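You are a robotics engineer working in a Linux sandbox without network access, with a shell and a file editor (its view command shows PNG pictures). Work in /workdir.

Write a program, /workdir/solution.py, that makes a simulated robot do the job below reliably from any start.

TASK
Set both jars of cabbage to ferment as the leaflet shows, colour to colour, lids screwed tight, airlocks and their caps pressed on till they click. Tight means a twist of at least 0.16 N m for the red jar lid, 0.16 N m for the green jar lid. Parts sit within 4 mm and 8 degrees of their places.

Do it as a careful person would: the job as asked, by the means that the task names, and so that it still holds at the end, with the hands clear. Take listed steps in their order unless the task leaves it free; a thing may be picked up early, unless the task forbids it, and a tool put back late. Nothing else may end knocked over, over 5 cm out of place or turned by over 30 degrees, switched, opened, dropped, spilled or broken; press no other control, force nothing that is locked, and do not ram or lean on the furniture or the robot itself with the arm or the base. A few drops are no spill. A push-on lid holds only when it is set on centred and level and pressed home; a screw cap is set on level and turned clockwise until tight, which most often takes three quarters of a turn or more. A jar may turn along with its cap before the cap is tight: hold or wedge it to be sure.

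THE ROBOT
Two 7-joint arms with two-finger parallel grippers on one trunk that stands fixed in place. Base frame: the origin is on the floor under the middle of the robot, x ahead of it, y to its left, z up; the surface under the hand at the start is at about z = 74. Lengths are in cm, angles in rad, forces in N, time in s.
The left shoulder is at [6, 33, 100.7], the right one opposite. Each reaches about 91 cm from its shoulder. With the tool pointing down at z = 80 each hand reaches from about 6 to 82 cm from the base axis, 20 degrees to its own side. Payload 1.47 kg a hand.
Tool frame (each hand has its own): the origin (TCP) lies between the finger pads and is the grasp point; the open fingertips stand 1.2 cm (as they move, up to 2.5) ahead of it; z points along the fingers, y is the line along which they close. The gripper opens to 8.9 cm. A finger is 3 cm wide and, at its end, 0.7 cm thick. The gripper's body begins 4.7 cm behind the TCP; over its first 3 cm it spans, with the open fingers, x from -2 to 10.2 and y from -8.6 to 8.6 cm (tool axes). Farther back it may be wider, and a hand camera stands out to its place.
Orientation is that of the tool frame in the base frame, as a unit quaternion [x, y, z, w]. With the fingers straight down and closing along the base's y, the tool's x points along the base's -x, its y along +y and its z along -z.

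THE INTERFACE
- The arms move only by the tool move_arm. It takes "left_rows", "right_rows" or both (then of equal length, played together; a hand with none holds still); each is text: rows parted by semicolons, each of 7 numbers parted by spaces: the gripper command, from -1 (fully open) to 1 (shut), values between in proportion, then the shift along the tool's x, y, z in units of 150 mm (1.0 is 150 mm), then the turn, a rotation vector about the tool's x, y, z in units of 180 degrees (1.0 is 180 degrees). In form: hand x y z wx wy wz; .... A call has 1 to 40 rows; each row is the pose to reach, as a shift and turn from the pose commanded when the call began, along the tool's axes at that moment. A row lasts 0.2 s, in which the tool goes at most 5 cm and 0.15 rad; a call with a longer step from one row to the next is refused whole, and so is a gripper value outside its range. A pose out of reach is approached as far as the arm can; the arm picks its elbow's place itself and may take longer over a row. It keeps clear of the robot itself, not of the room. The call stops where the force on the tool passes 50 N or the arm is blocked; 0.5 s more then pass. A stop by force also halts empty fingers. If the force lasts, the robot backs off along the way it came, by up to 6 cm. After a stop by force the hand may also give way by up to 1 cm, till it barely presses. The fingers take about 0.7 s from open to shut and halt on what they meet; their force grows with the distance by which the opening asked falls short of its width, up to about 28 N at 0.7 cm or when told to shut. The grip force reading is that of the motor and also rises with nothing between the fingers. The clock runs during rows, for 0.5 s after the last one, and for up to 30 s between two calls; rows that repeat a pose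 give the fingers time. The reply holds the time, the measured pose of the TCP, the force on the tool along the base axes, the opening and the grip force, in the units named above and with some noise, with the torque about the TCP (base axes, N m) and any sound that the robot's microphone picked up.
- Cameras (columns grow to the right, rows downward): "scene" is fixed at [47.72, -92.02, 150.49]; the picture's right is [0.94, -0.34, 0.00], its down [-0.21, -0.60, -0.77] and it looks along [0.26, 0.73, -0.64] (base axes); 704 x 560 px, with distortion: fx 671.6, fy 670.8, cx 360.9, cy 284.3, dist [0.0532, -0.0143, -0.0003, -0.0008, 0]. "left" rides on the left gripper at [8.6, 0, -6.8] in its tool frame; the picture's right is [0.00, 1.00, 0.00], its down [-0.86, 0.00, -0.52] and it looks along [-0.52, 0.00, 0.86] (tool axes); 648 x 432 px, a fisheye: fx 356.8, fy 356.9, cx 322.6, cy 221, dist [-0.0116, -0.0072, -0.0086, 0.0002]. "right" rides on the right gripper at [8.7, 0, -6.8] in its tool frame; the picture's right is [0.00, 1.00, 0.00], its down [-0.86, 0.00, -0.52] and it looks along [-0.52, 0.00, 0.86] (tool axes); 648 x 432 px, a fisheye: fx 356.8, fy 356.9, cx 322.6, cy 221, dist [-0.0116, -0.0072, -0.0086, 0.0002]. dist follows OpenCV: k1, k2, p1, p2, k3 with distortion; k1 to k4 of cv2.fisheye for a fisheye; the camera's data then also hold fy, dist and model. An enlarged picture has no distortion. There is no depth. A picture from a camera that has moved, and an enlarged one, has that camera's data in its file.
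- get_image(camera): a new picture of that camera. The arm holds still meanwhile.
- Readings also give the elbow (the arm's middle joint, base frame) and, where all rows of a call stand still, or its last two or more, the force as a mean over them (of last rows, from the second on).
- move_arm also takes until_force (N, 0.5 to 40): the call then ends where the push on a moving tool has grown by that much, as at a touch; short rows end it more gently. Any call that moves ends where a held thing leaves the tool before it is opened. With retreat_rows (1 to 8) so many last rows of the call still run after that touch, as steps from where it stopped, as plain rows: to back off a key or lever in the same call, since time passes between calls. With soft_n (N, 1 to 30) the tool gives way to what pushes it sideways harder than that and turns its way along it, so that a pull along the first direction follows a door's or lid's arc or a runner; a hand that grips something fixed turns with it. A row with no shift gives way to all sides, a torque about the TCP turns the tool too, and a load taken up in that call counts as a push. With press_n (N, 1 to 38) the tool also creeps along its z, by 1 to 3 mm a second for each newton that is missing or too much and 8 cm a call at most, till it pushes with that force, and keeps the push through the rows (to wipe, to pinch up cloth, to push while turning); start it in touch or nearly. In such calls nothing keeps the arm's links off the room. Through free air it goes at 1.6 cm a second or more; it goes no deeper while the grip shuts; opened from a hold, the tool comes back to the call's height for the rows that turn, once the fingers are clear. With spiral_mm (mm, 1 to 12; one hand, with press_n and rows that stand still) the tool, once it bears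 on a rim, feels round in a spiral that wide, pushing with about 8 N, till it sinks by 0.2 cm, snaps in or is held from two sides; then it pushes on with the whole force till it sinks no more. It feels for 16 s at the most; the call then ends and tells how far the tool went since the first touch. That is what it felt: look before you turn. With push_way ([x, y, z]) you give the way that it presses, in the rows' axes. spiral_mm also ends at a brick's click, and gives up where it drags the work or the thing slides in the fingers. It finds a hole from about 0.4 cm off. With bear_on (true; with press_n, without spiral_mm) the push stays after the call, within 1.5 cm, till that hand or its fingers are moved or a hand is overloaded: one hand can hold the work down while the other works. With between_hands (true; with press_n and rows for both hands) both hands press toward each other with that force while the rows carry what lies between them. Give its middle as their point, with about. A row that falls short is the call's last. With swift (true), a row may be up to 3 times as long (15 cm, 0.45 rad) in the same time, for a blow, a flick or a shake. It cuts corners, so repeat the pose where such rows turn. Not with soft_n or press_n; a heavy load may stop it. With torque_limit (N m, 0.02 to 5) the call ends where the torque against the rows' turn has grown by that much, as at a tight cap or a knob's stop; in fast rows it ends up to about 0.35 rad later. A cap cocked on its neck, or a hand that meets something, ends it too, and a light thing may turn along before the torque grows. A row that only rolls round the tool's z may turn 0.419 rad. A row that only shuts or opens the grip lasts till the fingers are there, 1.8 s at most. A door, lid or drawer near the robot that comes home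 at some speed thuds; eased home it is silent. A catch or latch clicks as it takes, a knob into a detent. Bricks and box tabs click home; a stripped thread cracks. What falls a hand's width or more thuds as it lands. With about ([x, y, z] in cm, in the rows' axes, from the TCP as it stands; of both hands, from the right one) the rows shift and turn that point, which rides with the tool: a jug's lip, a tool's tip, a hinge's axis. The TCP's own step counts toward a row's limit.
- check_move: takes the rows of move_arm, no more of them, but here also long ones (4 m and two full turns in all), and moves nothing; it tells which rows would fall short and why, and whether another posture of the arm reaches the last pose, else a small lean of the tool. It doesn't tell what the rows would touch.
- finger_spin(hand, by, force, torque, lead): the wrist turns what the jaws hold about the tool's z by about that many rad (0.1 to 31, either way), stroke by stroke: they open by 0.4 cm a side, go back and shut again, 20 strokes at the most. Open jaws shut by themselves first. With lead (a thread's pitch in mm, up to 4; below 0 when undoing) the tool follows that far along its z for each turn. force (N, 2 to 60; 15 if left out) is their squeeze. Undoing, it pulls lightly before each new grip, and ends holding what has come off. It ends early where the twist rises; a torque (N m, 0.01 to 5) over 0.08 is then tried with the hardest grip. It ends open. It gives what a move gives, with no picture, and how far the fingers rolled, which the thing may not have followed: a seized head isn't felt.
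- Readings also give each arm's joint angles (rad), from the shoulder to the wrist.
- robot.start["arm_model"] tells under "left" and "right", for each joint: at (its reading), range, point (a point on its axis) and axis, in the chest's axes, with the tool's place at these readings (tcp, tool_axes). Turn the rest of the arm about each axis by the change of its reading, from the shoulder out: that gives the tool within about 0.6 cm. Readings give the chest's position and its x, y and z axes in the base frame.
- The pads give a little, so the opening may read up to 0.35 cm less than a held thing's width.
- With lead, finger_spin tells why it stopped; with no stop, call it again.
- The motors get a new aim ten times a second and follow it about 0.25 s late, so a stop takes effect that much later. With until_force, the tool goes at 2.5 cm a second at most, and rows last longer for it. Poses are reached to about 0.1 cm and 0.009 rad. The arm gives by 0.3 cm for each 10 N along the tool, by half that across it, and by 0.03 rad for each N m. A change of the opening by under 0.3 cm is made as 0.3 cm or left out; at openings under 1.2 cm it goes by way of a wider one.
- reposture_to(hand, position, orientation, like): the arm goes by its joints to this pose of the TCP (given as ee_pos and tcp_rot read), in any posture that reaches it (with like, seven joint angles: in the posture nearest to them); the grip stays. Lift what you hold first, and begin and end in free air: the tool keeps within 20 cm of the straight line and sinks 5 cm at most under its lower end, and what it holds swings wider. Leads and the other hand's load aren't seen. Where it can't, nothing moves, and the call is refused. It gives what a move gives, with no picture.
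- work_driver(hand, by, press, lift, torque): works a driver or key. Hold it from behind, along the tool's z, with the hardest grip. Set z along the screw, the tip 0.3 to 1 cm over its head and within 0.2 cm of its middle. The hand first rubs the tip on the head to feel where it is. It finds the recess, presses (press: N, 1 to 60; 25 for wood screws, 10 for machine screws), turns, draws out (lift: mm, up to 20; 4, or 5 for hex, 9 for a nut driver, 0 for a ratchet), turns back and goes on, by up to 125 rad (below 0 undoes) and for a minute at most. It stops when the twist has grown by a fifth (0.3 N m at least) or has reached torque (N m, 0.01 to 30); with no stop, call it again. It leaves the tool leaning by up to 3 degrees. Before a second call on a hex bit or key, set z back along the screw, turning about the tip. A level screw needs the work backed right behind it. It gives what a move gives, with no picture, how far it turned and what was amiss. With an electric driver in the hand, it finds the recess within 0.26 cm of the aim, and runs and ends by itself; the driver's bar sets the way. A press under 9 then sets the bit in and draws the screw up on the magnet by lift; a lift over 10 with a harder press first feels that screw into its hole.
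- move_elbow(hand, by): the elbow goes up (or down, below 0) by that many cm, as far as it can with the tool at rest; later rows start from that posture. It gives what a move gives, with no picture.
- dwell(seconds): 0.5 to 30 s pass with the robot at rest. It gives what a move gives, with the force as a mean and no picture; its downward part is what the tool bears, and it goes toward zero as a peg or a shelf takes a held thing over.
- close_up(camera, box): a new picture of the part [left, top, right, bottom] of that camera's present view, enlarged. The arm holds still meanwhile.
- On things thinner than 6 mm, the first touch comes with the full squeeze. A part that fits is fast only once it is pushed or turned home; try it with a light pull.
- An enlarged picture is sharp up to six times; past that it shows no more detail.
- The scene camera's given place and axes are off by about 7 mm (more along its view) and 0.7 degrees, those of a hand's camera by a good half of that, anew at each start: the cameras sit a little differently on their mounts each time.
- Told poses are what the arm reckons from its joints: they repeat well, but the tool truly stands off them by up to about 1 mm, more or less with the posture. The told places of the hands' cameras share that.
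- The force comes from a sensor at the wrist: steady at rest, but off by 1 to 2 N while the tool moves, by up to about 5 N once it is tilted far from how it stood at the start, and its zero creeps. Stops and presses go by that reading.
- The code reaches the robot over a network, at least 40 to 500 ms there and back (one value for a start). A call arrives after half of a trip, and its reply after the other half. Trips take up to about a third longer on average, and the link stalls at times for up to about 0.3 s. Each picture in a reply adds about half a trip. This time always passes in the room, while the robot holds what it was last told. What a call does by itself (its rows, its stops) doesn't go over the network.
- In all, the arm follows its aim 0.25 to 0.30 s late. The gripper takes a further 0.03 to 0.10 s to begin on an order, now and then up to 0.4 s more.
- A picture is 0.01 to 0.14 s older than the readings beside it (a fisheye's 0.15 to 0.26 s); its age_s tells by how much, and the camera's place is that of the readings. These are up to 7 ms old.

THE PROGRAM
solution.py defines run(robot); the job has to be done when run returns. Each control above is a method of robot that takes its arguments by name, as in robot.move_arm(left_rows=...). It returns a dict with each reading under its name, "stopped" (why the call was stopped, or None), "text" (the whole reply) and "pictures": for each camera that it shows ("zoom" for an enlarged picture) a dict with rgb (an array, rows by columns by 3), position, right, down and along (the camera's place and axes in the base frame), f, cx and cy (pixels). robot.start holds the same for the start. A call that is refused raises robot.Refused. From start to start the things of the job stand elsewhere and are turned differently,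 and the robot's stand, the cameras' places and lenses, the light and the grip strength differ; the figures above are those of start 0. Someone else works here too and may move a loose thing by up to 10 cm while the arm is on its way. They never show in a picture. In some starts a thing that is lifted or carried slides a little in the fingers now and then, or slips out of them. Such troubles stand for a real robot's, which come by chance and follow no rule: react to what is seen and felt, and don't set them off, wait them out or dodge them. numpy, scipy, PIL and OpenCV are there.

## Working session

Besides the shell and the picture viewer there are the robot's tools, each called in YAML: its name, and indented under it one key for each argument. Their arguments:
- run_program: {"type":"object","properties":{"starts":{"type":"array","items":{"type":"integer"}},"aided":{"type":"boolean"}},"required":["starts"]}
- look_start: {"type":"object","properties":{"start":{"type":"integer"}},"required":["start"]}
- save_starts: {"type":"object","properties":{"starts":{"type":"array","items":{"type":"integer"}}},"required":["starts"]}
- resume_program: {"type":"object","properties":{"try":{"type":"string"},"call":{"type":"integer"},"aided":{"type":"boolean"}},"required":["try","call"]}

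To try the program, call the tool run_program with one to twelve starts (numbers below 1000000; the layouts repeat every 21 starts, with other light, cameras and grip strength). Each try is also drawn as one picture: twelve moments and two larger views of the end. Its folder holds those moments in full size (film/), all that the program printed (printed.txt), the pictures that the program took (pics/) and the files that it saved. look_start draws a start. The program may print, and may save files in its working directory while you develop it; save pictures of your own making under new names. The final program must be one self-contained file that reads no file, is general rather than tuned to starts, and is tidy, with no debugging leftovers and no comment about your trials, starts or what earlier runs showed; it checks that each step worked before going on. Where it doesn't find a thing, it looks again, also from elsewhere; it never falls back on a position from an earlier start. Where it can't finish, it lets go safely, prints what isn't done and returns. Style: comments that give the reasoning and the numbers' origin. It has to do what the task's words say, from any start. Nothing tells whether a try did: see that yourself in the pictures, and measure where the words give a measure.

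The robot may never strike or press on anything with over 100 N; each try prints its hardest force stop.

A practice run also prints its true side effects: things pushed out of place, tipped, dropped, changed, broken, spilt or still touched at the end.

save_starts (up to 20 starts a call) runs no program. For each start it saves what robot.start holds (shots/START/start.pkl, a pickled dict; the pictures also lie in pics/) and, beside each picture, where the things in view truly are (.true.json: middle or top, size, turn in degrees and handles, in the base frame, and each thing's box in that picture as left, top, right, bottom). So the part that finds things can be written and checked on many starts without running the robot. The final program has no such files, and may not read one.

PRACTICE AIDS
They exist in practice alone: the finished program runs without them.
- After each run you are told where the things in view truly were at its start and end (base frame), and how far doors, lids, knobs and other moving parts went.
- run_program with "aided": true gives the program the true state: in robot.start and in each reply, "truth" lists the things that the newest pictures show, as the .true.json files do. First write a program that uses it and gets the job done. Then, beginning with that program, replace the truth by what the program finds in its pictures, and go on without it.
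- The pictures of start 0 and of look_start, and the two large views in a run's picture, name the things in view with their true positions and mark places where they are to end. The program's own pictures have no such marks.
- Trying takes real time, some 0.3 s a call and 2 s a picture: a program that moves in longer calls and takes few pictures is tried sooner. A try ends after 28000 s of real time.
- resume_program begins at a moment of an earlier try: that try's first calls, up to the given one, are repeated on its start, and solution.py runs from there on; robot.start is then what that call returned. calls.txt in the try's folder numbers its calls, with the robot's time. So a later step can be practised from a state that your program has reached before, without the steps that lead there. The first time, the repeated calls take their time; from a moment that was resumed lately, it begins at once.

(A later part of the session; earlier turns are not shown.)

```bash
cd /workdir && wc -l src/*.py dev/*.py && cat src/a_geometry.py src/b_calibrate.py
```

```text
   205 src/a_geometry.py
    55 src/b_calibrate.py
   104 src/c_shapes.py
   167 src/d_vision.py
   140 src/e_search.py
    83 src/f_world.py
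   186 src/g_plan.py
   185 src/h_hand.py
   102 src/i_eyes.py
   249 src/j_job.py
    55 dev/collect.py
    17 dev/det.py
    38 dev/dims.py
    12 dev/ed.py
    36 dev/exp1.py
    30 dev/exp2.py
    37 dev/exp3.py
    27 dev/exp_base.py
    10 dev/kin0.py
    46 dev/lib.py
    12 dev/mont.py
    34 dev/plan.py
    92 dev/probe.py
     9 dev/show.py
  1931 total
import time
from collections import namedtuple
from itertools import product

import cv2
import numpy as np
from scipy import ndimage
from scipy.optimize import least_squares
from scipy.spatial.transform import Rotation

TABLE = 74.0
SIDE = {"left": 1, "right": -1}
UP = np.array([0.0, 0.0, 1.0])


# ---------------------------------------------------------------- geometry

def unit(v):
    v = np.asarray(v, float)
    return v / np.maximum(np.linalg.norm(v, axis=-1, keepdims=True), 1e-12)


def pose(rot=np.eye(3), at=(0, 0, 0)):
    """4 x 4 pose; both arguments may be stacks."""
    rot, at = np.asarray(rot, float), np.asarray(at, float)
    out = np.zeros(np.broadcast_shapes(rot.shape[:-2], at.shape[:-1]) + (4, 4))
    out[..., :3, :3], out[..., :3, 3], out[..., 3, 3] = rot, at, 1
    return out


def turn(axis, angle):
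    """Pose(s) turned about axis 0, 1 or 2."""
    angle = np.asarray(angle, float)
    i, j = (axis + 1) % 3, (axis + 2) % 3
    out = np.tile(np.eye(4), angle.shape + (1, 1))
    out[..., i, i] = out[..., j, j] = np.cos(angle)
    out[..., j, i], out[..., i, j] = np.sin(angle), -np.sin(angle)
    return out


def inverse(T):
    rot = np.swapaxes(T[..., :3, :3], -1, -2)
    return pose(rot, -(rot @ T[..., :3, 3:])[..., 0])


def shifted(T, by):
    return pose(T[..., :3, :3], T[..., :3, 3] + by)


def apply(T, points):
    """Points (n x 3) carried by pose(s) T."""
    return np.asarray(points, float) @ np.swapaxes(T[..., :3, :3], -1, -2) + T[..., None, :3, 3]


def nudge(v):
    """Pose from a shift and a rotation vector."""
    return pose(Rotation.from_rotvec(v[3:]).as_matrix(), v[:3])


def offset(A, B):
    """Shift and rotation vector that lead from pose A to pose B, in A's axes."""
    D = inverse(A) @ B
    return np.r_[D[:3, 3], Rotation.from_matrix(D[:3, :3]).as_rotvec()]


def frame(z, x_hint, at=(0, 0, 0)):
    """Pose(s) with the given z axis and the x axis nearest to x_hint."""
    z = unit(z)
    y = unit(np.cross(z, x_hint))
    return pose(np.stack([np.cross(y, z), y, np.broadcast_to(z, y.shape)], -1), at)


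def angle_between(a, b):
    return np.arccos(np.clip(np.sum(unit(a) * unit(b), -1), -1, 1))


class Arm:
    """Kinematics of one arm with its third joint at zero.

    That keeps the elbow straight above the line from shoulder to wrist, so it
    never swings out toward whatever stands beside the robot. The link lengths
    are those of robot.start["arm_model"] with all joints turned to zero.
    """
    UPPER = np.array([5.25, 0, 29.3])
    FORE = np.array([-7.75, 0, 34.25])
    HAND = np.array([-7.6, 0, 24.7])
    FLIP = turn(2, np.pi)
    STRETCH = 64.7   # shoulder to wrist; the straight arm measures 64.9

    def __init__(self, hand, start):
        self.shoulder = np.add(start["arm_model"][hand]["point"][0], start["chest position"])
        self.signs = np.where(np.arange(7) % 2, 1, -SIDE[hand])

    def forward(self, q):
        """Tool pose(s), elbow and wrist for joint angles q."""
        q = np.asarray(q) * self.signs
        elbow = (pose(at=self.shoulder) @ turn(2, q[..., 0]) @ turn(1, q[..., 1])
                 @ turn(2, q[..., 2]) @ pose(at=self.UPPER))
        wrist = elbow @ turn(1, q[..., 3]) @ pose(at=self.FORE)
        tool = (wrist @ turn(2, q[..., 4]) @ turn(1, q[..., 5]) @ pose(at=self.HAND)
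                @ turn(2, q[..., 6]) @ self.FLIP)
        return tool, elbow[..., :3, 3], wrist[..., :3, 3]

    def carry_wrist(self, T, roll):
        """For tool poses T and a roll of the last joint: heading, lift and elbow angle, the
        wrist's distance, and how far the wrist's hinge is from being square to the forearm."""
        upper, fore = np.linalg.norm(self.UPPER), np.linalg.norm(self.FORE)
        upper_lean, fore_lean = (np.arctan2(v[0], v[2]) for v in (self.UPPER, self.FORE))
        x, y, z, at = np.moveaxis(T[..., :3, :], (-1, -2), (0, 1))
        cos, sin = np.cos(roll), np.sin(roll)
        wrist = at - self.HAND[2] * z + self.HAND[0] * (x * cos - y * sin)
        hinge = x * sin + y * cos
        span = np.linalg.norm(wrist, axis=0)
        bend = np.arccos(np.clip((span**2 - upper**2 - fore**2) / (2 * upper * fore), -1, 1))
        heading = np.arctan2(wrist[1], wrist[0])
        lift = (np.arccos(wrist[2] / span) - upper_lean
                - np.arctan2(fore * np.sin(bend), upper + fore * np.cos(bend)))
        elbow = bend + upper_lean - fore_lean
        skew = (np.sin(lift + elbow) * (hinge[0] * np.cos(heading) + hinge[1] * np.sin(heading))
                + np.cos(lift + elbow) * hinge[2])
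        return heading, lift, elbow, span, skew

    def solve(self, T):
        """Joint angles for tool pose(s) T, and a strain: 0 at ease, inf out of reach."""
        shape, T = T.shape[:-2], shifted(T, -self.shoulder).reshape(-1, 4, 4)
        # The wrist lies beside the tool's axis, so the roll has to be found by trial:
        # a coarse scan for the skew's zeros, then the rule of false position.
        rolls = np.linspace(-2.85, 2.85, 13)
        skew = self.carry_wrist(T[:, None], rolls)[-1]
        which, k = np.nonzero((skew[:, :-1] > 0) != (skew[:, 1:] > 0))
        a, roll, at_a, at_roll = rolls[k], rolls[k + 1], skew[which, k], skew[which, k + 1]
        for _ in range(6):
            new = roll - at_roll * (roll - a) / (at_roll - at_a + 1e-15)
            heading, lift, elbow, span, skew = self.carry_wrist(T[which], new)
            crossed = (skew > 0) != (at_roll > 0)
            a, at_a = np.where(crossed, roll, a), np.where(crossed, at_roll, at_a / 2)
            roll, at_roll = new, skew
        M = turn(1, -lift - elbow) @ turn(2, -heading) @ T[which] @ self.FLIP @ turn(2, -roll)
        twist, nod = np.arctan2(-M[:, 0, 1], M[:, 1, 1]), np.arctan2(-M[:, 2, 0], M[:, 2, 2])
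        q = np.stack([heading, lift, 0 * lift, elbow, twist, nod, roll], -1) * self.signs
        # Well inside the joints' ranges, with the whole arm ahead of the trunk.
        fine = ((span < self.STRETCH) & (np.abs(skew) < 0.005) & (lift > -0.6) & (elbow < 2.75)
                & (q[:, 0] > -0.7) & (q[:, 0] < 1.05) & (nod > -1.3) & (nod < 2.45)
                & (np.abs(twist) < np.where(nod > 0.5, 2.2, 1.3)))
        strain = (np.maximum(span - 62.5, 0) ** 2 * 0.2 + np.clip(0.6 - nod, 0, 0.6) * 2
                  + np.maximum(nod - 2.1, 0) * 2 + np.maximum(np.abs(roll) - 1.9, 0)
                  + np.maximum(np.abs(twist) - 1.0, 0) + 0.03 * np.abs(roll))
        postures, strains = np.zeros((len(T), 7)), np.full(len(T), np.inf)
        order = np.flatnonzero(fine)[np.argsort(strain[fine])]
        solved, first = np.unique(which[order], return_index=True)
        postures[solved], strains[solved] = q[order[first]], strain[order[first]]
        return postures.reshape(*shape, 7), strains.reshape(shape)


class View:
    """A picture with its camera: pose T (x right, y down, z along) and lens."""

    def __init__(self, picture, camera, carrier=None):
        self.camera, self.rgb = camera, picture["rgb"]
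        self.gain = np.ones(3) / 255
        self.hidden = np.zeros(self.rgb.shape[:2], np.uint8)
        self.T = frame(picture["along"], picture["right"], picture["position"])
        self.carrier = self.T if carrier is None else carrier   # the tool that the camera rides on
        self.mount = inverse(self.carrier) @ self.T
        self.f = np.array([picture["f"], picture.get("fy", picture["f"])])
        self.centre = np.array([picture["cx"], picture["cy"]]) - 0.5   # told from the corner
        self.fisheye = picture.get("model") == "fisheye"
        self.dist = np.array(picture.get("dist", np.zeros(5)), float)
        self.size = np.array(self.rgb.shape[1::-1])

    def correct(self, error):
        """Take the camera's mounting error (a pose in its carrier's frame) into account."""
        self.T = self.carrier @ error @ self.mount
        return self

    def bend(self, local):
        """Pixels of points given in the camera's own axes."""
        k = self.dist
        if self.fisheye:
            r = np.maximum(np.hypot(local[..., 0], local[..., 1]), 1e-9)
            a = np.minimum(np.arctan2(r, local[..., 2]), 1.35)   # beyond the corners
            b = a * a
            scale = a * (1 + b * (k[0] + b * (k[1] + b * (k[2] + b * k[3])))) / r
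        else:
            depth = np.maximum(local[..., 2], 1e-3)
            b = np.minimum((local[..., 0] ** 2 + local[..., 1] ** 2) / depth**2, 1)
            scale = (1 + b * (k[0] + b * k[1])) / depth   # the tangential terms stay under a pixel
        return local[..., :2] * scale[..., None] * self.f + self.centre

    def project(self, points):
        return self.bend((np.asarray(points) - self.T[:3, 3]) @ self.T[:3, :3])

    def local_rays(self, pixels):
        K = np.array([[self.f[0], 0, self.centre[0]], [0, self.f[1], self.centre[1]], [0, 0, 1]])
        undistort = cv2.fisheye.undistortPoints if self.fisheye else cv2.undistortPoints
        flat = undistort(np.array(pixels, float).reshape(-1, 1, 2), K, self.dist)[:, 0]
        return unit(np.c_[flat, np.ones(len(flat))])

    def on_level(self, pixels, z):
        """Where the pixels' rays meet the level z."""
        rays = self.local_rays(pixels) @ self.T[:3, :3].T
        return self.T[:3, 3] + rays * ((z - self.T[2, 3]) / np.minimum(rays[:, 2:], -1e-3))

    def shows(self, pixels, margin=0):
        return np.all((pixels >= margin) & (pixels <= self.size - 1 - margin), -1)


# ------------------------------------------------------------- calibration

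def calibrate(views):
    """Mounting error of each camera, from features that two pictures share.

    The errors are chosen so that the two rays to a feature meet. Rolling the wrist
    between pictures reveals the sideways error; the height comes from the features
    that lie on the table top.
    """
    sift = cv2.SIFT_create(1500, contrastThreshold=0.01, enable_precise_upscale=True)
    matcher = cv2.BFMatcher()
    features, pairs = [], []
    for view in views:
        keys, codes = sift.detectAndCompute(cv2.cvtColor(view.rgb, cv2.COLOR_RGB2GRAY), None)
        features.append((view.local_rays(cv2.KeyPoint_convert(keys)), codes))
    for i, (rays, codes) in enumerate(features):
        for j, (other_rays, other_codes) in enumerate(features[:i]):
            pairs += [(i, j, *rays[a.queryIdx], *other_rays[a.trainIdx])
                      for a, b in matcher.knnMatch(codes, other_codes, 2)
                      if a.distance < 0.8 * b.distance]
    pairs = np.array(pairs)
    first, second = pairs[:, :2].astype(int).T
    places = {view.camera: pose(at=view.mount[:3, 3]) for view in views}

    def errors(x):
        return {camera: place @ nudge(v) @ inverse(place)
                for (camera, place), v in zip(places.items(), x.reshape(-1, 6))}

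    def meeting(x):
        error = errors(x)
        T = np.array([view.correct(error[view.camera]).T for view in views])
        a = (T[first, :3, :3] @ pairs[:, 2:5, None])[..., 0]
        b = (T[second, :3, :3] @ pairs[:, 5:8, None])[..., 0]
        base, normal = T[second, :3, 3] - T[first, :3, 3], np.cross(a, b)
        spread = np.linalg.norm(normal, axis=1) + 1e-9
        far = np.sum(np.cross(base, b) * normal, 1) / spread**2
        return np.sum(base * normal, 1) / spread, T[first, 2, 3] + far * a[:, 2] - TABLE, spread

    x = np.zeros(6 * len(places))
    expected = np.tile([0.5] * 3 + [0.008] * 3, len(places))
    for gate in (3.0, 0.8, 0.35, 0.25):
        gap, height, spread = meeting(x)
        matched = (np.abs(gap) < gate) & (height > -3) & (height < 28)
        on_table = matched & (np.abs(height) < 0.7) & (spread > 0.3) & (gate < 0.5)

        def residuals(x):
            gap, height, _ = meeting(x)
            r = np.r_[gap[matched], (height * spread)[on_table] * 2] * 4 / gate
            return np.r_[np.sign(r) * np.sqrt(np.log1p(r * r)) * gate * 2, x / expected]

        x = least_squares(residuals, x, x_scale=expected).x
    meeting(x)
    return errors(x)
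```

```bash
cd /workdir && cat src/c_shapes.py src/d_vision.py
```

```text
# ------------------------------------------------------------------ shapes

class Piece:
    """A convex piece: a rectangle of half sides `flats`, grown by a radius at each height.

    `colour` is what the cameras look for ("own": the colour of the set; None: clear glass
    or plain wood). A piece that `faces` some way shows from that side only.
    """

    def __init__(self, colour, profile, flats=(0, 0), at=(0, 0, 0), lean=0.0, faces=None):
        self.colour, self.flats, self.faces = colour, np.array(flats, float), faces
        self.place = pose(at=at) @ turn(0, lean)
        radii, heights = np.array(profile, float).T
        self.radius, self.low, self.high = radii.max(), heights.min(), heights.max()
        around = (np.arange(48) + 0.5) * np.pi / 24
        ring = np.c_[np.cos(around), np.sin(around)]
        self.points = apply(self.place, np.unique(np.vstack(
            [np.c_[np.sign(ring) * flats + r * ring, np.full(48, z)] for r, z in profile]), axis=0))
        self.solid = min(self.high - self.low, self.radius + self.flats.min()) > 0   # else a print
        self.within = inverse(self.place)

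    def distance(self, points):
        x, y, z = apply(self.within, points).T
        x, y = np.abs(x) - self.flats[0], np.abs(y) - self.flats[1]
        return corner(corner(x, y) - self.radius, np.maximum(z - self.high, self.low - z))


def corner(a, b):
    """Signed distance from a corner, given those from its two sides."""
    return np.hypot(np.maximum(a, 0), np.maximum(b, 0)) + np.minimum(np.maximum(a, b), 0)


# The set's parts as measured in enlarged pictures, in cm. Each has its origin in the
# middle of its foot and its z axis up when it is in use.
POCKET = 6.2   # from the stand's middle, red at -x
BOARD = 1.6   # a board's thickness
SHAPES = {
    "jar": [Piece("cabbage", [(1.04, 0.6), (1.04, 10.1)], (1.67, 1.67)),
            Piece("cabbage", [(1.04, 10.1)], (1.67, 1.67), faces=UP),
            Piece(None, [(1.7, 0), (1.7, 11.0)], (1.3, 1.3)),
            Piece(None, [(2.65, 11.0), (2.65, 13.7)])]
           + [Piece(colour, [(0, low), (0, high)], (1.9, 0), (0, 3 * s, 0), faces=(0, s, 0))
              for colour, low, high in (("paper", 4.5, 7.0), ("own", 7.0, 7.5)) for s in (1, -1)],
    "weight": [Piece("grey", [(2.09, 0), (2.19, 0.1), (2.19, 1.06), (2.09, 1.16)]),
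               Piece("grey", [(0.1, 1.16), (0.1, 3.0), (0.01, 3.1)], (1.15, 0.26), faces=UP)],
    "lid": [Piece("own", [(2.98, 0.02), (2.98, 1.72), (2.88, 1.82)]),
            Piece("dark", [(0.95, 1.8), (0.95, 2.52), (0.85, 2.62)], faces=UP)],
    "airlock": [Piece("own", [(0.78, 1.1), (1.6, 1.7), (1.58, 7.08)]),
                Piece("own", [(0.29, 0), (0.42, 0.2), (0.42, 1.1)], faces=-UP)],
    "float": [Piece("grey", [(1.085, 0.03), (1.085, 3.77), (0.1, 3.9)])],
    "cap": [Piece("own", [(1.9, 0), (1.91, 1.3), (0.1, 1.44)])],
    "stand": [Piece(colour, [(0.7, 3.2)], at=(x, y, 0), faces=UP)
              for colour, x in (("red", -POCKET), ("green", POCKET)) for y in (-4.4, 4.4)]
             + [Piece(None, [(1.0, 0), (1.0, 3.2)], (11.5, 4.5))],
    "board": [Piece("board", [(1.5, 0), (1.5, BOARD)], (11.25, 13.5))],
    "leaflet": [Piece("paper", [(0, 0.8)], (21, 5), (0, 5, 0), faces=-UP),   # the table that it hides
                Piece("paper", [(0.1, 0), (0.1, 30.5)], (20.9, 0), lean=-np.pi / 6),
                Piece(None, [(0.1, 0), (0.1, 12)], (20.9, 5), (0, 14, 0))],
}
CABBAGE = {"red": "purple", "green": "pale"}


class Thing:
    """Something on the table, of a kind in SHAPES, at the pose T."""

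    def __init__(self, kind, colour=None, T=None):
        self.kind, self.colour, self.T = kind, colour, T
        self.pieces = SHAPES[kind]
        self.solids = [piece for piece in self.pieces if piece.solid]
        names = {"own": colour, "cabbage": CABBAGE.get(colour)}
        self.marks = [(piece, names.get(piece.colour, piece.colour))
                      for piece in self.pieces if piece.colour]
        self.points = np.vstack([piece.points for piece in self.solids])
        self.middle = (self.points.min(0) + self.points.max(0)) / 2
        self.pivot = pose(at=(self.pieces[0].points.min(0) + self.pieces[0].points.max(0)) / 2)
        self.radius = np.linalg.norm(self.points - self.middle, axis=1).max()

    def __str__(self):
        return f"{self.colour} {self.kind}" if self.colour else self.kind

    @property
    def centre(self):
        return apply(self.T, [self.middle])[0]

    def distance(self, points):
        local = apply(inverse(self.T), points)
        return np.min([piece.distance(local) for piece in self.solids], axis=0)


def tip_ahead(opening):
    """How far the fingertips stand ahead of the TCP; they swing on links of 5.5 cm."""
    return np.sqrt(5.5**2 - (opening / 2 - 0.9) ** 2) - 3.0


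def finger_blocks(opening):
    """Corners of the pads and of the thicker parts behind them, in the tool frame."""
    tip, inner = tip_ahead(opening), opening / 2
    profiles = ((1.5, [(0, 0), (0.65, 0), (0, -4.5), (0.65, -4.5)]),
                (0.8, [(0, -1.4), (1.3, -1.4), (0, -5.5), (1.3, -5.5)]),
                (0.9, [(1.0, -3.8), (2.0, -4.2), (4.6, -7.5), (0.5, -8.0)]))
    return [np.array([(x, s * (inner + y), tip + z) for y, z in profile for x in (-half, half)])
            for half, profile in profiles for s in (1, -1)]


# ------------------------------------------------------------------ vision

# Hue ramps in degrees (none, full, full, none) once the table's colour is balanced.
HUES = {"purple": (-80, -60, -14, -3), "red": (-14, -7, 11, 19), "wood": (14, 21, 39, 45),
        "pale": (41, 49, 72, 90), "green": (70, 92, 152, 168)}
TABLE_TINT = np.array([1.38, 1.0, 0.535])   # red, green and blue of the table in neutral light


def likeness(rgb, colours):
    """How much each pixel (floats, 0 to 1) looks like each of the colours."""
    hue, saturation, value = cv2.split(cv2.cvtColor(rgb, cv2.COLOR_RGB2HSV))
    hue = np.where(hue > 240, hue - 360, hue)

    def ramp(x, none, full):
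        return np.clip((x - none) / (full - none), 0, 1)

    def like(colour):
        if colour == "dark":
            return ramp(value, 0.45, 0.32) * ramp(saturation, 0.45, 0.3)
        if colour == "paper":
            return ramp(saturation, 0.34, 0.2) * ramp(value, 0.2, 0.3)
        if colour == "grey":   # cooler than the glare on wood
            return like("paper") * ramp(rgb[..., 2] / (rgb[..., 0] + 1e-3), 0.7, 0.9)
        if colour == "other":
            return 1 - like("wood")
        if colour == "board":   # pinker than the table
            return like("wood") * ramp(rgb[..., 2] / (rgb[..., 1] + 1e-3), 0.55, 0.69)
        a, b, c, d = HUES[colour]
        return (np.minimum(ramp(hue, a, b), ramp(hue, d, c))
                * ramp(saturation, 0.12, 0.22) * ramp(value, 0.06, 0.12))

    return np.stack([like(colour) for colour in colours], -1)


def colours_at(view, pixels):
    pixels = np.float32(pixels)
    return np.float32(cv2.remap(view.rgb, pixels, None, cv2.INTER_LINEAR) * view.gain)


def white_balance(views):
    """Gains that give the table, which fills most of these pictures, its usual colour."""
    spots = np.stack(np.meshgrid(np.arange(46.0, 90), np.arange(-62.0, 50), [TABLE]), -1)[:, :, 0]
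    samples = []
    for view in views:
        pixels = view.project(spots)
        x, y = pixels[view.shows(pixels)].astype(int).T
        samples.append(view.rgb[y, x] + 1.0)
    samples = np.vstack(samples)
    ratios = samples / samples[:, 1:2]
    ratios = ratios[ratios[:, 2] < np.percentile(ratios[:, 2], 40)]   # neither boards nor glare
    return TABLE_TINT / np.median(ratios, 0) / 255


def cover(view, blocks):
    """Marks the parts of the picture that these convex sets of points hide."""
    for block in blocks:
        pixels = view.project((block[:, None] + block[::1 + len(block) // 8]).reshape(-1, 3) / 2)
        hull = cv2.convexHull(np.int32(np.clip(pixels, -5000, 5000)))
        cv2.fillConvexPoly(view.hidden, hull, 1)
        cv2.polylines(view.hidden, [hull], True, 1, int(view.f[0] / 30))


def in_sight(view, pixels):
    x, y = np.clip(pixels, 0, view.size - 1).astype(int).T
    return view.shows(pixels, 2) & (view.hidden[y, x].T == 0)


def outline(thing, T, view):
    """Points on the thing's outline as the view sees it, with outward normals and colours."""
    eye = (view.T[:3, 3] - T[:3, 3]) @ T[:3, :3]
    axes = T[:3, :3].T @ view.T[:3, :3]

    def flat(points):
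        local = (points - eye) @ axes
        return np.float32(local[:, :2] / np.maximum(local[:, 2:], 0.1))

    rims = []
    for index, (piece, _) in enumerate(thing.marks):
        in_front = piece.faces is not None and unit(eye - piece.points[0]) @ piece.faces > 0.3
        if in_front or piece.solid:
            hull = cv2.convexHull(flat(piece.points), returnPoints=False)[:, 0]
            rims.append((index, in_front, piece.points[np.r_[hull, hull[0]]]))
    out = []
    for index, in_front, rim in rims:
        along = np.r_[0, np.cumsum(np.linalg.norm(np.diff(flat(rim), axis=0), axis=1))]
        count = int(4 + 9 * np.sqrt(along[-1] * np.linalg.norm(eye - rim[0])))
        stops = np.interp((np.arange(count) + 0.5) / count * along[-1], along, np.arange(len(rim)))
        edge = np.minimum(stops.astype(int), len(rim) - 2)
        tangent = rim[edge + 1] - rim[edge]
        points = rim[edge] + tangent * (stops - edge)[:, None]
        inner = np.zeros(count, bool)   # behind another piece
        for other, _, other_rim in rims:
            if other != index and not in_front and thing.marks[other][0].solid:
                corners = flat(other_rim)
                side = unit(np.diff(corners, axis=0)) @ [[0, -1], [1, 0]]
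                inner |= np.all(flat(points) @ side.T < np.sum(corners[:-1] * side, 1) + 0.002, 1)
        out.append(np.c_[points, tangent, np.full(count, index), inner])
    out = np.vstack(out + [np.zeros((0, 8))])
    normals = unit(np.cross(out[:, 3:6], out[:, :3] - eye)) @ T[:3, :3].T
    points = apply(T, out[:, :3])
    keep = in_sight(view, view.project(points)) & (out[:, 7] == 0)
    return points[keep], normals[keep], out[keep, 6].astype(int)


def find_edges(thing, T, view, reach):
    """Looks across the outline, `reach` cm each way, for the step from the thing's colour.

    Gives the outline's points and normals, how far out the edge lies, and how clear it is.
    """
    points, normals, marks = outline(thing, T, view)
    if len(points) == 0:
        return points, normals, np.zeros(0), np.zeros(0)
    pixel = np.linalg.norm(points[0] - view.T[:3, 3]) / view.f[0]
    step = max(reach / 8, 0.6 * pixel)
    across = points[:, None] + normals[:, None] * (np.arange(-11, 12) * step)[:, None]
    rgb = colours_at(view, view.project(across))
    names = sorted({colour for _, colour in thing.marks})
    rows = np.arange(len(points))
    like = likeness(rgb, names)[rows, :, np.array([names.index(c) for _, c in thing.marks])[marks]]
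    like = (like[:, :-2] + like[:, 1:-1] + like[:, 2:]) / 3
    inside, outside = like[:, :-4], like[:, 4:]
    change = np.linalg.norm(rgb[:, 4:-2] - rgb[:, 2:-4], axis=-1)
    merit = np.sqrt(change) * (inside + 0.05) * (1.2 - outside) * (1 - (np.arange(-8, 9) / 14) ** 2)
    best = 1 + np.argmax(merit[:, 1:-1], 1)
    before, at, after = (change[rows, best + k] for k in (-1, 0, 1))
    fraction = np.clip((after - before) / np.maximum(2 * (2 * at - before - after), 1e-3), -1, 1)
    clear = inside[rows, best] * np.maximum(1 - outside[rows, best], np.minimum(3 * at, 0.5))
    return points, normals, (best - 8 + fraction) * step, clear


def fit(thing, T, views, reaches, spread=(3, 3, 3, 1, 1, 1), axes=np.eye(3)):
    """Moves the pose T till the thing's outline lies on the pictures' edges.

    `spread` tells how far T may be off (cm and rad, along the given axes). Gives the pose
    and, for each point of the outline, how well the pictures bear it out (0 to 1).
    """
    first = pivot = T @ thing.pivot
    into = np.kron(np.eye(2), T[:3, :3].T @ axes)
    pull = into / np.square(spread) @ into.T
    for reach in reaches:
        normal, right = pull.copy(), pull @ offset(pivot, first)
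        agreed = []
        for view in views:
            points, normals, gaps, clear = find_edges(thing, T, view, reach)
            if len(gaps) < 8:
                continue
            noise = 0.03 + 0.7 * np.linalg.norm(pivot[:3, 3] - view.T[:3, 3]) / view.f[0]
            normals = normals @ T[:3, :3]
            J = np.c_[normals, np.cross((points - pivot[:3, 3]) @ T[:3, :3], normals)]
            # Each picture may be shifted as a whole by what is left of its camera's error.
            shift = np.zeros(3)
            for _ in range(3):
                left = gaps - normals @ shift
                weights = clear / (1 + (left / (noise + reach / 4)) ** 2) ** 2 / noise**2
                A, b = J.T * weights @ J, J.T * weights @ gaps
                share = np.linalg.inv(A[:3, :3] + np.eye(3) / 0.06**2)
                shift = share @ b[:3]
            normal += A - A[:, :3] @ share @ A[:3]
            right += b - A[:, :3] @ shift
            agreed.append(clear * np.exp(-(left / (noise + 0.06)) ** 2 / 2 - shift @ shift / 0.5))
        if not agreed:
            return T, np.zeros(1)
        pivot = pivot @ nudge(np.linalg.solve(normal + np.diag([1, 1, 1, 30, 30, 30]), right))
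        T = pivot @ inverse(thing.pivot)
    return T, np.concatenate(agreed)
```

```bash
cd /workdir && cat src/e_search.py src/f_world.py
```

```text
# ------------------------------------------------------------------ search

def headings(count, span=np.pi, lying=False):
    return list(turn(2, np.arange(count) * span / count) @ turn(0, np.pi / 2 * lying))


CELL = 0.5
GRID = np.stack(np.meshgrid(np.arange(34, 108, CELL), np.arange(-90, 76, CELL), [TABLE],
                            indexing="ij"), -1)[:, :, 0]   # the table, as far as the hands reach
FIXTURES = ("stand", "board", "leaflet")   # these always stand flat on the table
# The ways in which a thing may rest, each with the headings that are worth telling apart.
RESTING = {"stand": [headings(60, 2 * np.pi)], "board": [headings(18)],
           "leaflet": [headings(24, -np.pi)],   # it faces the robot
           "jar": [headings(3, np.pi / 2), headings(12, lying=True)],
           "airlock": [headings(1), headings(12, lying=True)],
           "float": [headings(1), headings(6, lying=True)],
           "lid": [headings(1)], "cap": [headings(1)], "weight": [headings(1)]}
SLIDING = (9, 9, 1e-3, 1e-4, 1e-4, 1)   # the spread of a pose that stays flat on its support
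# Turns that change a part's outline so little that a fit may stop short of them.
LEANS = [turn(axis, angle) for axis in (0, 1) for angle in (-0.55, 0.55)]
OVER = turn(0, np.pi)
ALIKE = {"jar": [R @ S for R in headings(4) for S in (np.eye(4), OVER)],
         "airlock": [OVER], "float": [], "lid": LEANS + [OVER], "cap": LEANS,
         "weight": [R @ S for R in LEANS + [np.eye(4)] for S in headings(4)]}


class Votes:
    """Maps of levels over the table: the share of the pictures that show a colour there."""
    COLOURS = ("red", "green", "purple", "pale", "grey", "paper", "board", "other")

    def __init__(self, views):
        self.views, self.levels = views, {}

    def share(self, colour, height):
        level = round(height / 0.8)
        if level not in self.levels:
            total, seen = 0, 0
            for view in self.views:
                pixels = view.project(GRID + UP * level * 0.8)
                shown = np.float32(in_sight(view, pixels))[..., None]
                total = total + likeness(colours_at(view, pixels), self.COLOURS) * shown
                seen = seen + shown
            self.levels[level] = total / np.maximum(seen, 2)
        return self.levels[level][..., self.COLOURS.index(colour)]

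    def guesses(self, thing, turns, support, allowed, count):
        """The likeliest poses on a support: the thing's colour within it, and none all round."""
        marks = [m for m in thing.marks if m[0].high == thing.marks[0][0].high]
        anchor = np.mean([piece.points.min(0) + piece.points.max(0) for piece, _ in marks], 0) / 2
        reach = np.arange(-int(thing.radius / CELL) - 6, int(thing.radius / CELL) + 7) * CELL
        patch = np.stack(np.meshgrid(reach, reach, [0], indexing="ij"), -1).reshape(-1, 3)
        poses, scores = [], []
        for R in turns:
            R = R @ pose(at=-anchor)
            height = support - apply(R, thing.points)[:, 2].min()
            matches = []
            for colour in {colour for _, colour in marks}:
                local = apply(inverse(R), patch)
                gap = np.min([piece.distance(local) for piece, c in marks if c == colour], 0)
                inside, around = gap < 0.01, (gap > 0.8) & (gap < 2.6)
                if thing.kind == "leaflet":   # it hides the table behind it as well
                    around &= local[:, 1] < 2
                kernel = (inside / inside.sum() - 2 * around / around.sum()).reshape(len(reach), -1)
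                matches.append(cv2.filter2D(self.share(colour, height) ** 2, -1, kernel))
            poses.append(shifted(R, UP * height))
            scores.append(np.min(matches, 0))
        best, score = np.argmax(scores, 0), np.max(scores, 0) * allowed
        found = []
        while len(found) < count and score.max() > 0.05:
            cell = np.unravel_index(np.argmax(score), score.shape)
            found.append(shifted(poses[best[cell]], GRID[cell]))
            score[np.linalg.norm(GRID - GRID[cell], axis=-1) < 1 + thing.radius * 0.7] = 0
        return found

    def search(self, thing, allowed, count=4):
        """The best pose for the thing in the allowed cells, and its score."""
        trials = []
        for turns in RESTING[thing.kind]:
            for support in (0,) if thing.kind in FIXTURES else (0, BOARD):
                for T in self.guesses(thing, turns, support, allowed, count):
                    views = best_views(self.views, (T @ thing.pivot)[:3, 3])
                    trials.append(settle(thing, T, views))
        return max(trials, key=lambda trial: trial[1], default=(None, 0))


def resting_poses(thing, T):
    """Poses near T in which the thing stands or lies flat on the table or on a board."""
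    x, z, centre = T[:3, 0], T[:3, 2], (T @ thing.pivot)[:3, 3]
    if abs(z[2]) > 0.9:
        flat = frame(z * UP, x, centre)
    elif abs(z[2]) < 0.25:
        level = unit(np.cross(UP, z))
        roll = np.round(np.arctan2(x[2], x @ level) / (np.pi / 4)) * np.pi / 4   # face or bevel
        flat = frame(z * (1 - UP), level * np.cos(roll) + UP * np.sin(roll), centre)
    else:
        return []
    flat = flat @ inverse(thing.pivot)
    lowest = apply(flat, thing.points)[:, 2].min()
    return [shifted(flat, UP * (top - lowest)) for top in (TABLE, TABLE + BOARD)
            if abs(top - lowest) < 1.1]


def settle(thing, T, views):
    """The best fit near the pose T, other ways round included, and its score."""
    if thing.kind in FIXTURES:
        flat = frame(UP, T[:3, 0], [*T[:2, 3], TABLE])
        T, agreed = fit(thing, flat, views, (2, 1.5, 1, 0.6, 0.4, 0.3), SLIDING)
        return T, agreed.mean()

    def merit(trial):   # a pose that accounts for a further mark beats one that hides it
        return np.sum(trial[1] - 0.25)

    best = fit(thing, T, views, (1.5, 1.0, 0.7, 0.4, 0.2))
    for _ in range(2):
        other = max((fit(thing, best[0] @ thing.pivot @ R @ inverse(thing.pivot), views,
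                         (0.9, 0.6, 0.3, 0.2)) for R in ALIKE[thing.kind]), key=merit, default=best)
        before, best = merit(best), fit(thing, max(best, other, key=merit)[0], views, (0.3, 0.2))
        if merit(best) < max(before + 2, 0):
            break
    # A flat pose has fewer ways to be wrong, so it wins if it fits nearly as well.
    for flat in resting_poses(thing, best[0]):
        trial = fit(thing, flat, views, (0.6, 0.4, 0.2, 0.2), SLIDING)
        if merit(trial) > 0.88 * merit(best):
            best = trial
    T = best[0]
    if thing.kind not in ("jar", "weight") and abs(T[2, 2]) < 0.9999:
        T = frame(T[:3, 2], np.cross(UP, T[:3, 2]), T[:3, 3])   # round: keep its x axis level
    return T, best[1].mean()


def best_views(views, point, count=5):
    """The views that show the point largest."""
    showing = [v for v in views if in_sight(v, v.project([point]))[0]
               and v.shows(v.project(point), 12)]
    return sorted(showing, key=lambda v: np.linalg.norm(point - v.T[:3, 3]) / v.f[0])[:count]


SURE = dict(stand=0.4, jar=0.33, weight=0.4, lid=0.45, airlock=0.45, float=0.45, cap=0.45)


# ------------------------------------------------------------------- world

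CAMERA = (9.3, 0, -8, 2.8)   # a sphere round the hand's camera


def hand_spheres(opening, width=None):
    """The gripper with its camera as spheres (x, y, z, radius) in the tool frame.

    Fingers that are about to close to `width` are given the length that they will then have.
    """
    tip, inner = tip_ahead(opening if width is None else width), opening / 2
    knuckle = (0, 4.45 + 0.355 * opening, tip - 7.5, 1.5)
    half = ([(x, inner + y, tip, 0) for x in (-1.5, 1.5) for y in (0, 0.65)]
            + [(x, inner + 0.33, tip - z, 0.33) for x in (-1.2, 0, 1.2) for z in (0.33, 1.3, 2.6, 4)]
            + [(0, inner + 0.7, tip - z, 0.7) for z in (2.0, 3.3)]
            + list(np.linspace((0, inner + 1.2, tip - 4.7, 1.1), knuckle, 4))
            + [(x, y, -6.0, 1.6) for x in (-0.7, 1.7) for y in (1.2, 3.7)]
            + [(0, 5, -8, 1.7), (0.3, 2.3, -8.5, 3.3), (0, 2, -12.5, 4.1)])
    middle = [(-4, 0, -9.2, 2), (-4, 0, -11.2, 2), CAMERA, (6.2, 0, -10.7, 2),
              (0, 0, -17, 5), (0, 0, -21, 5.4), (0, 0, -25.5, 5.4)]
    return np.vstack([half, np.multiply(half, [1, -1, 1, 1]), middle])


class World:
    """What is known to stand on the table, and how much room it leaves."""

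    def __init__(self):
        self.things, self.clutter = [], None

    def known(self, without=()):
        return [thing for thing in self.things if thing.T is not None and thing not in without]

    def map_clutter(self, votes, smallest):
        """Whatever else hides the table, up to the level at which wood is seen past it."""
        speck = np.ones((int(smallest / CELL),) * 2)
        taken = np.ones(GRID.shape[:2], bool)
        for thing in self.known():
            taken &= thing.distance((GRID + UP * 1.5).reshape(-1, 3)).reshape(taken.shape) > 2.5
        layers = []
        for height in np.arange(6) * 3.2:
            taken = taken & (votes.share("other", height) > 0.8)
            layers += [ndimage.binary_opening(taken, speck)[::2, ::2]] * 3
        taken = np.stack(layers + [np.zeros_like(layers[0])] * 10, -1)
        self.clutter = ndimage.distance_transform_edt(~taken) - 0.5 if taken.any() else None

    def distance(self, points, without=(), table=True):
        flat = points.reshape(-1, 3)
        gap = flat[:, 2] - TABLE * table
        if self.clutter is not None:
            gap = np.minimum(gap, ndimage.map_coordinates(
                self.clutter, (flat - GRID[0, 0]).T, order=1, cval=99.0))
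        x, y, z = flat.T.copy()
        for thing in self.known(without):
            corners = apply(thing.T, thing.points)
            low, high = corners.min(0) - 8, corners.max(0) + 8   # the largest sphere and a margin
            near = np.flatnonzero((z < high[2]) & (y > low[1]) & (y < high[1])
                                  & (x > low[0]) & (x < high[0]))
            gap[near] = np.minimum(gap[near], thing.distance(flat[near]))
        return gap.reshape(points.shape[:-1])

    def gaps(self, arm, q, spheres, without=()):
        """The room left by each sphere of the hand, the wrist and the forearm, for postures q."""
        tool, elbow, wrist = arm.forward(q)
        forearm = np.stack([wrist + (elbow - wrist) * part for part in (0, 0.2, 0.4)], -2)
        gap = self.distance(np.concatenate([apply(tool, spheres[..., :3]), forearm], -2), without)
        gap[..., :-3] -= spheres[..., 3]
        gap[..., -3:] -= 7
        return gap

    def unclaimed(self, thing):
        """The cells in which the thing may be: off the clutter and others that look the same."""
        free = self.distance(GRID + UP * 3, self.things) > 0
        for other in self.known([thing]):
            if other.marks[0][1] == thing.marks[0][1] and other.kind != "stand":
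                level = GRID.reshape(-1, 3) + UP * (min(other.centre[2], other.T[2, 3] + 3) - TABLE)
                free &= other.distance(level).reshape(free.shape) > 0.5
        return free

    def bears(self, thing):
        """Whether the thing, where it is thought to be, neither floats nor sinks into something."""
        return -0.9 < self.distance(apply(thing.T, thing.points), [thing]).min() < 0.6
```

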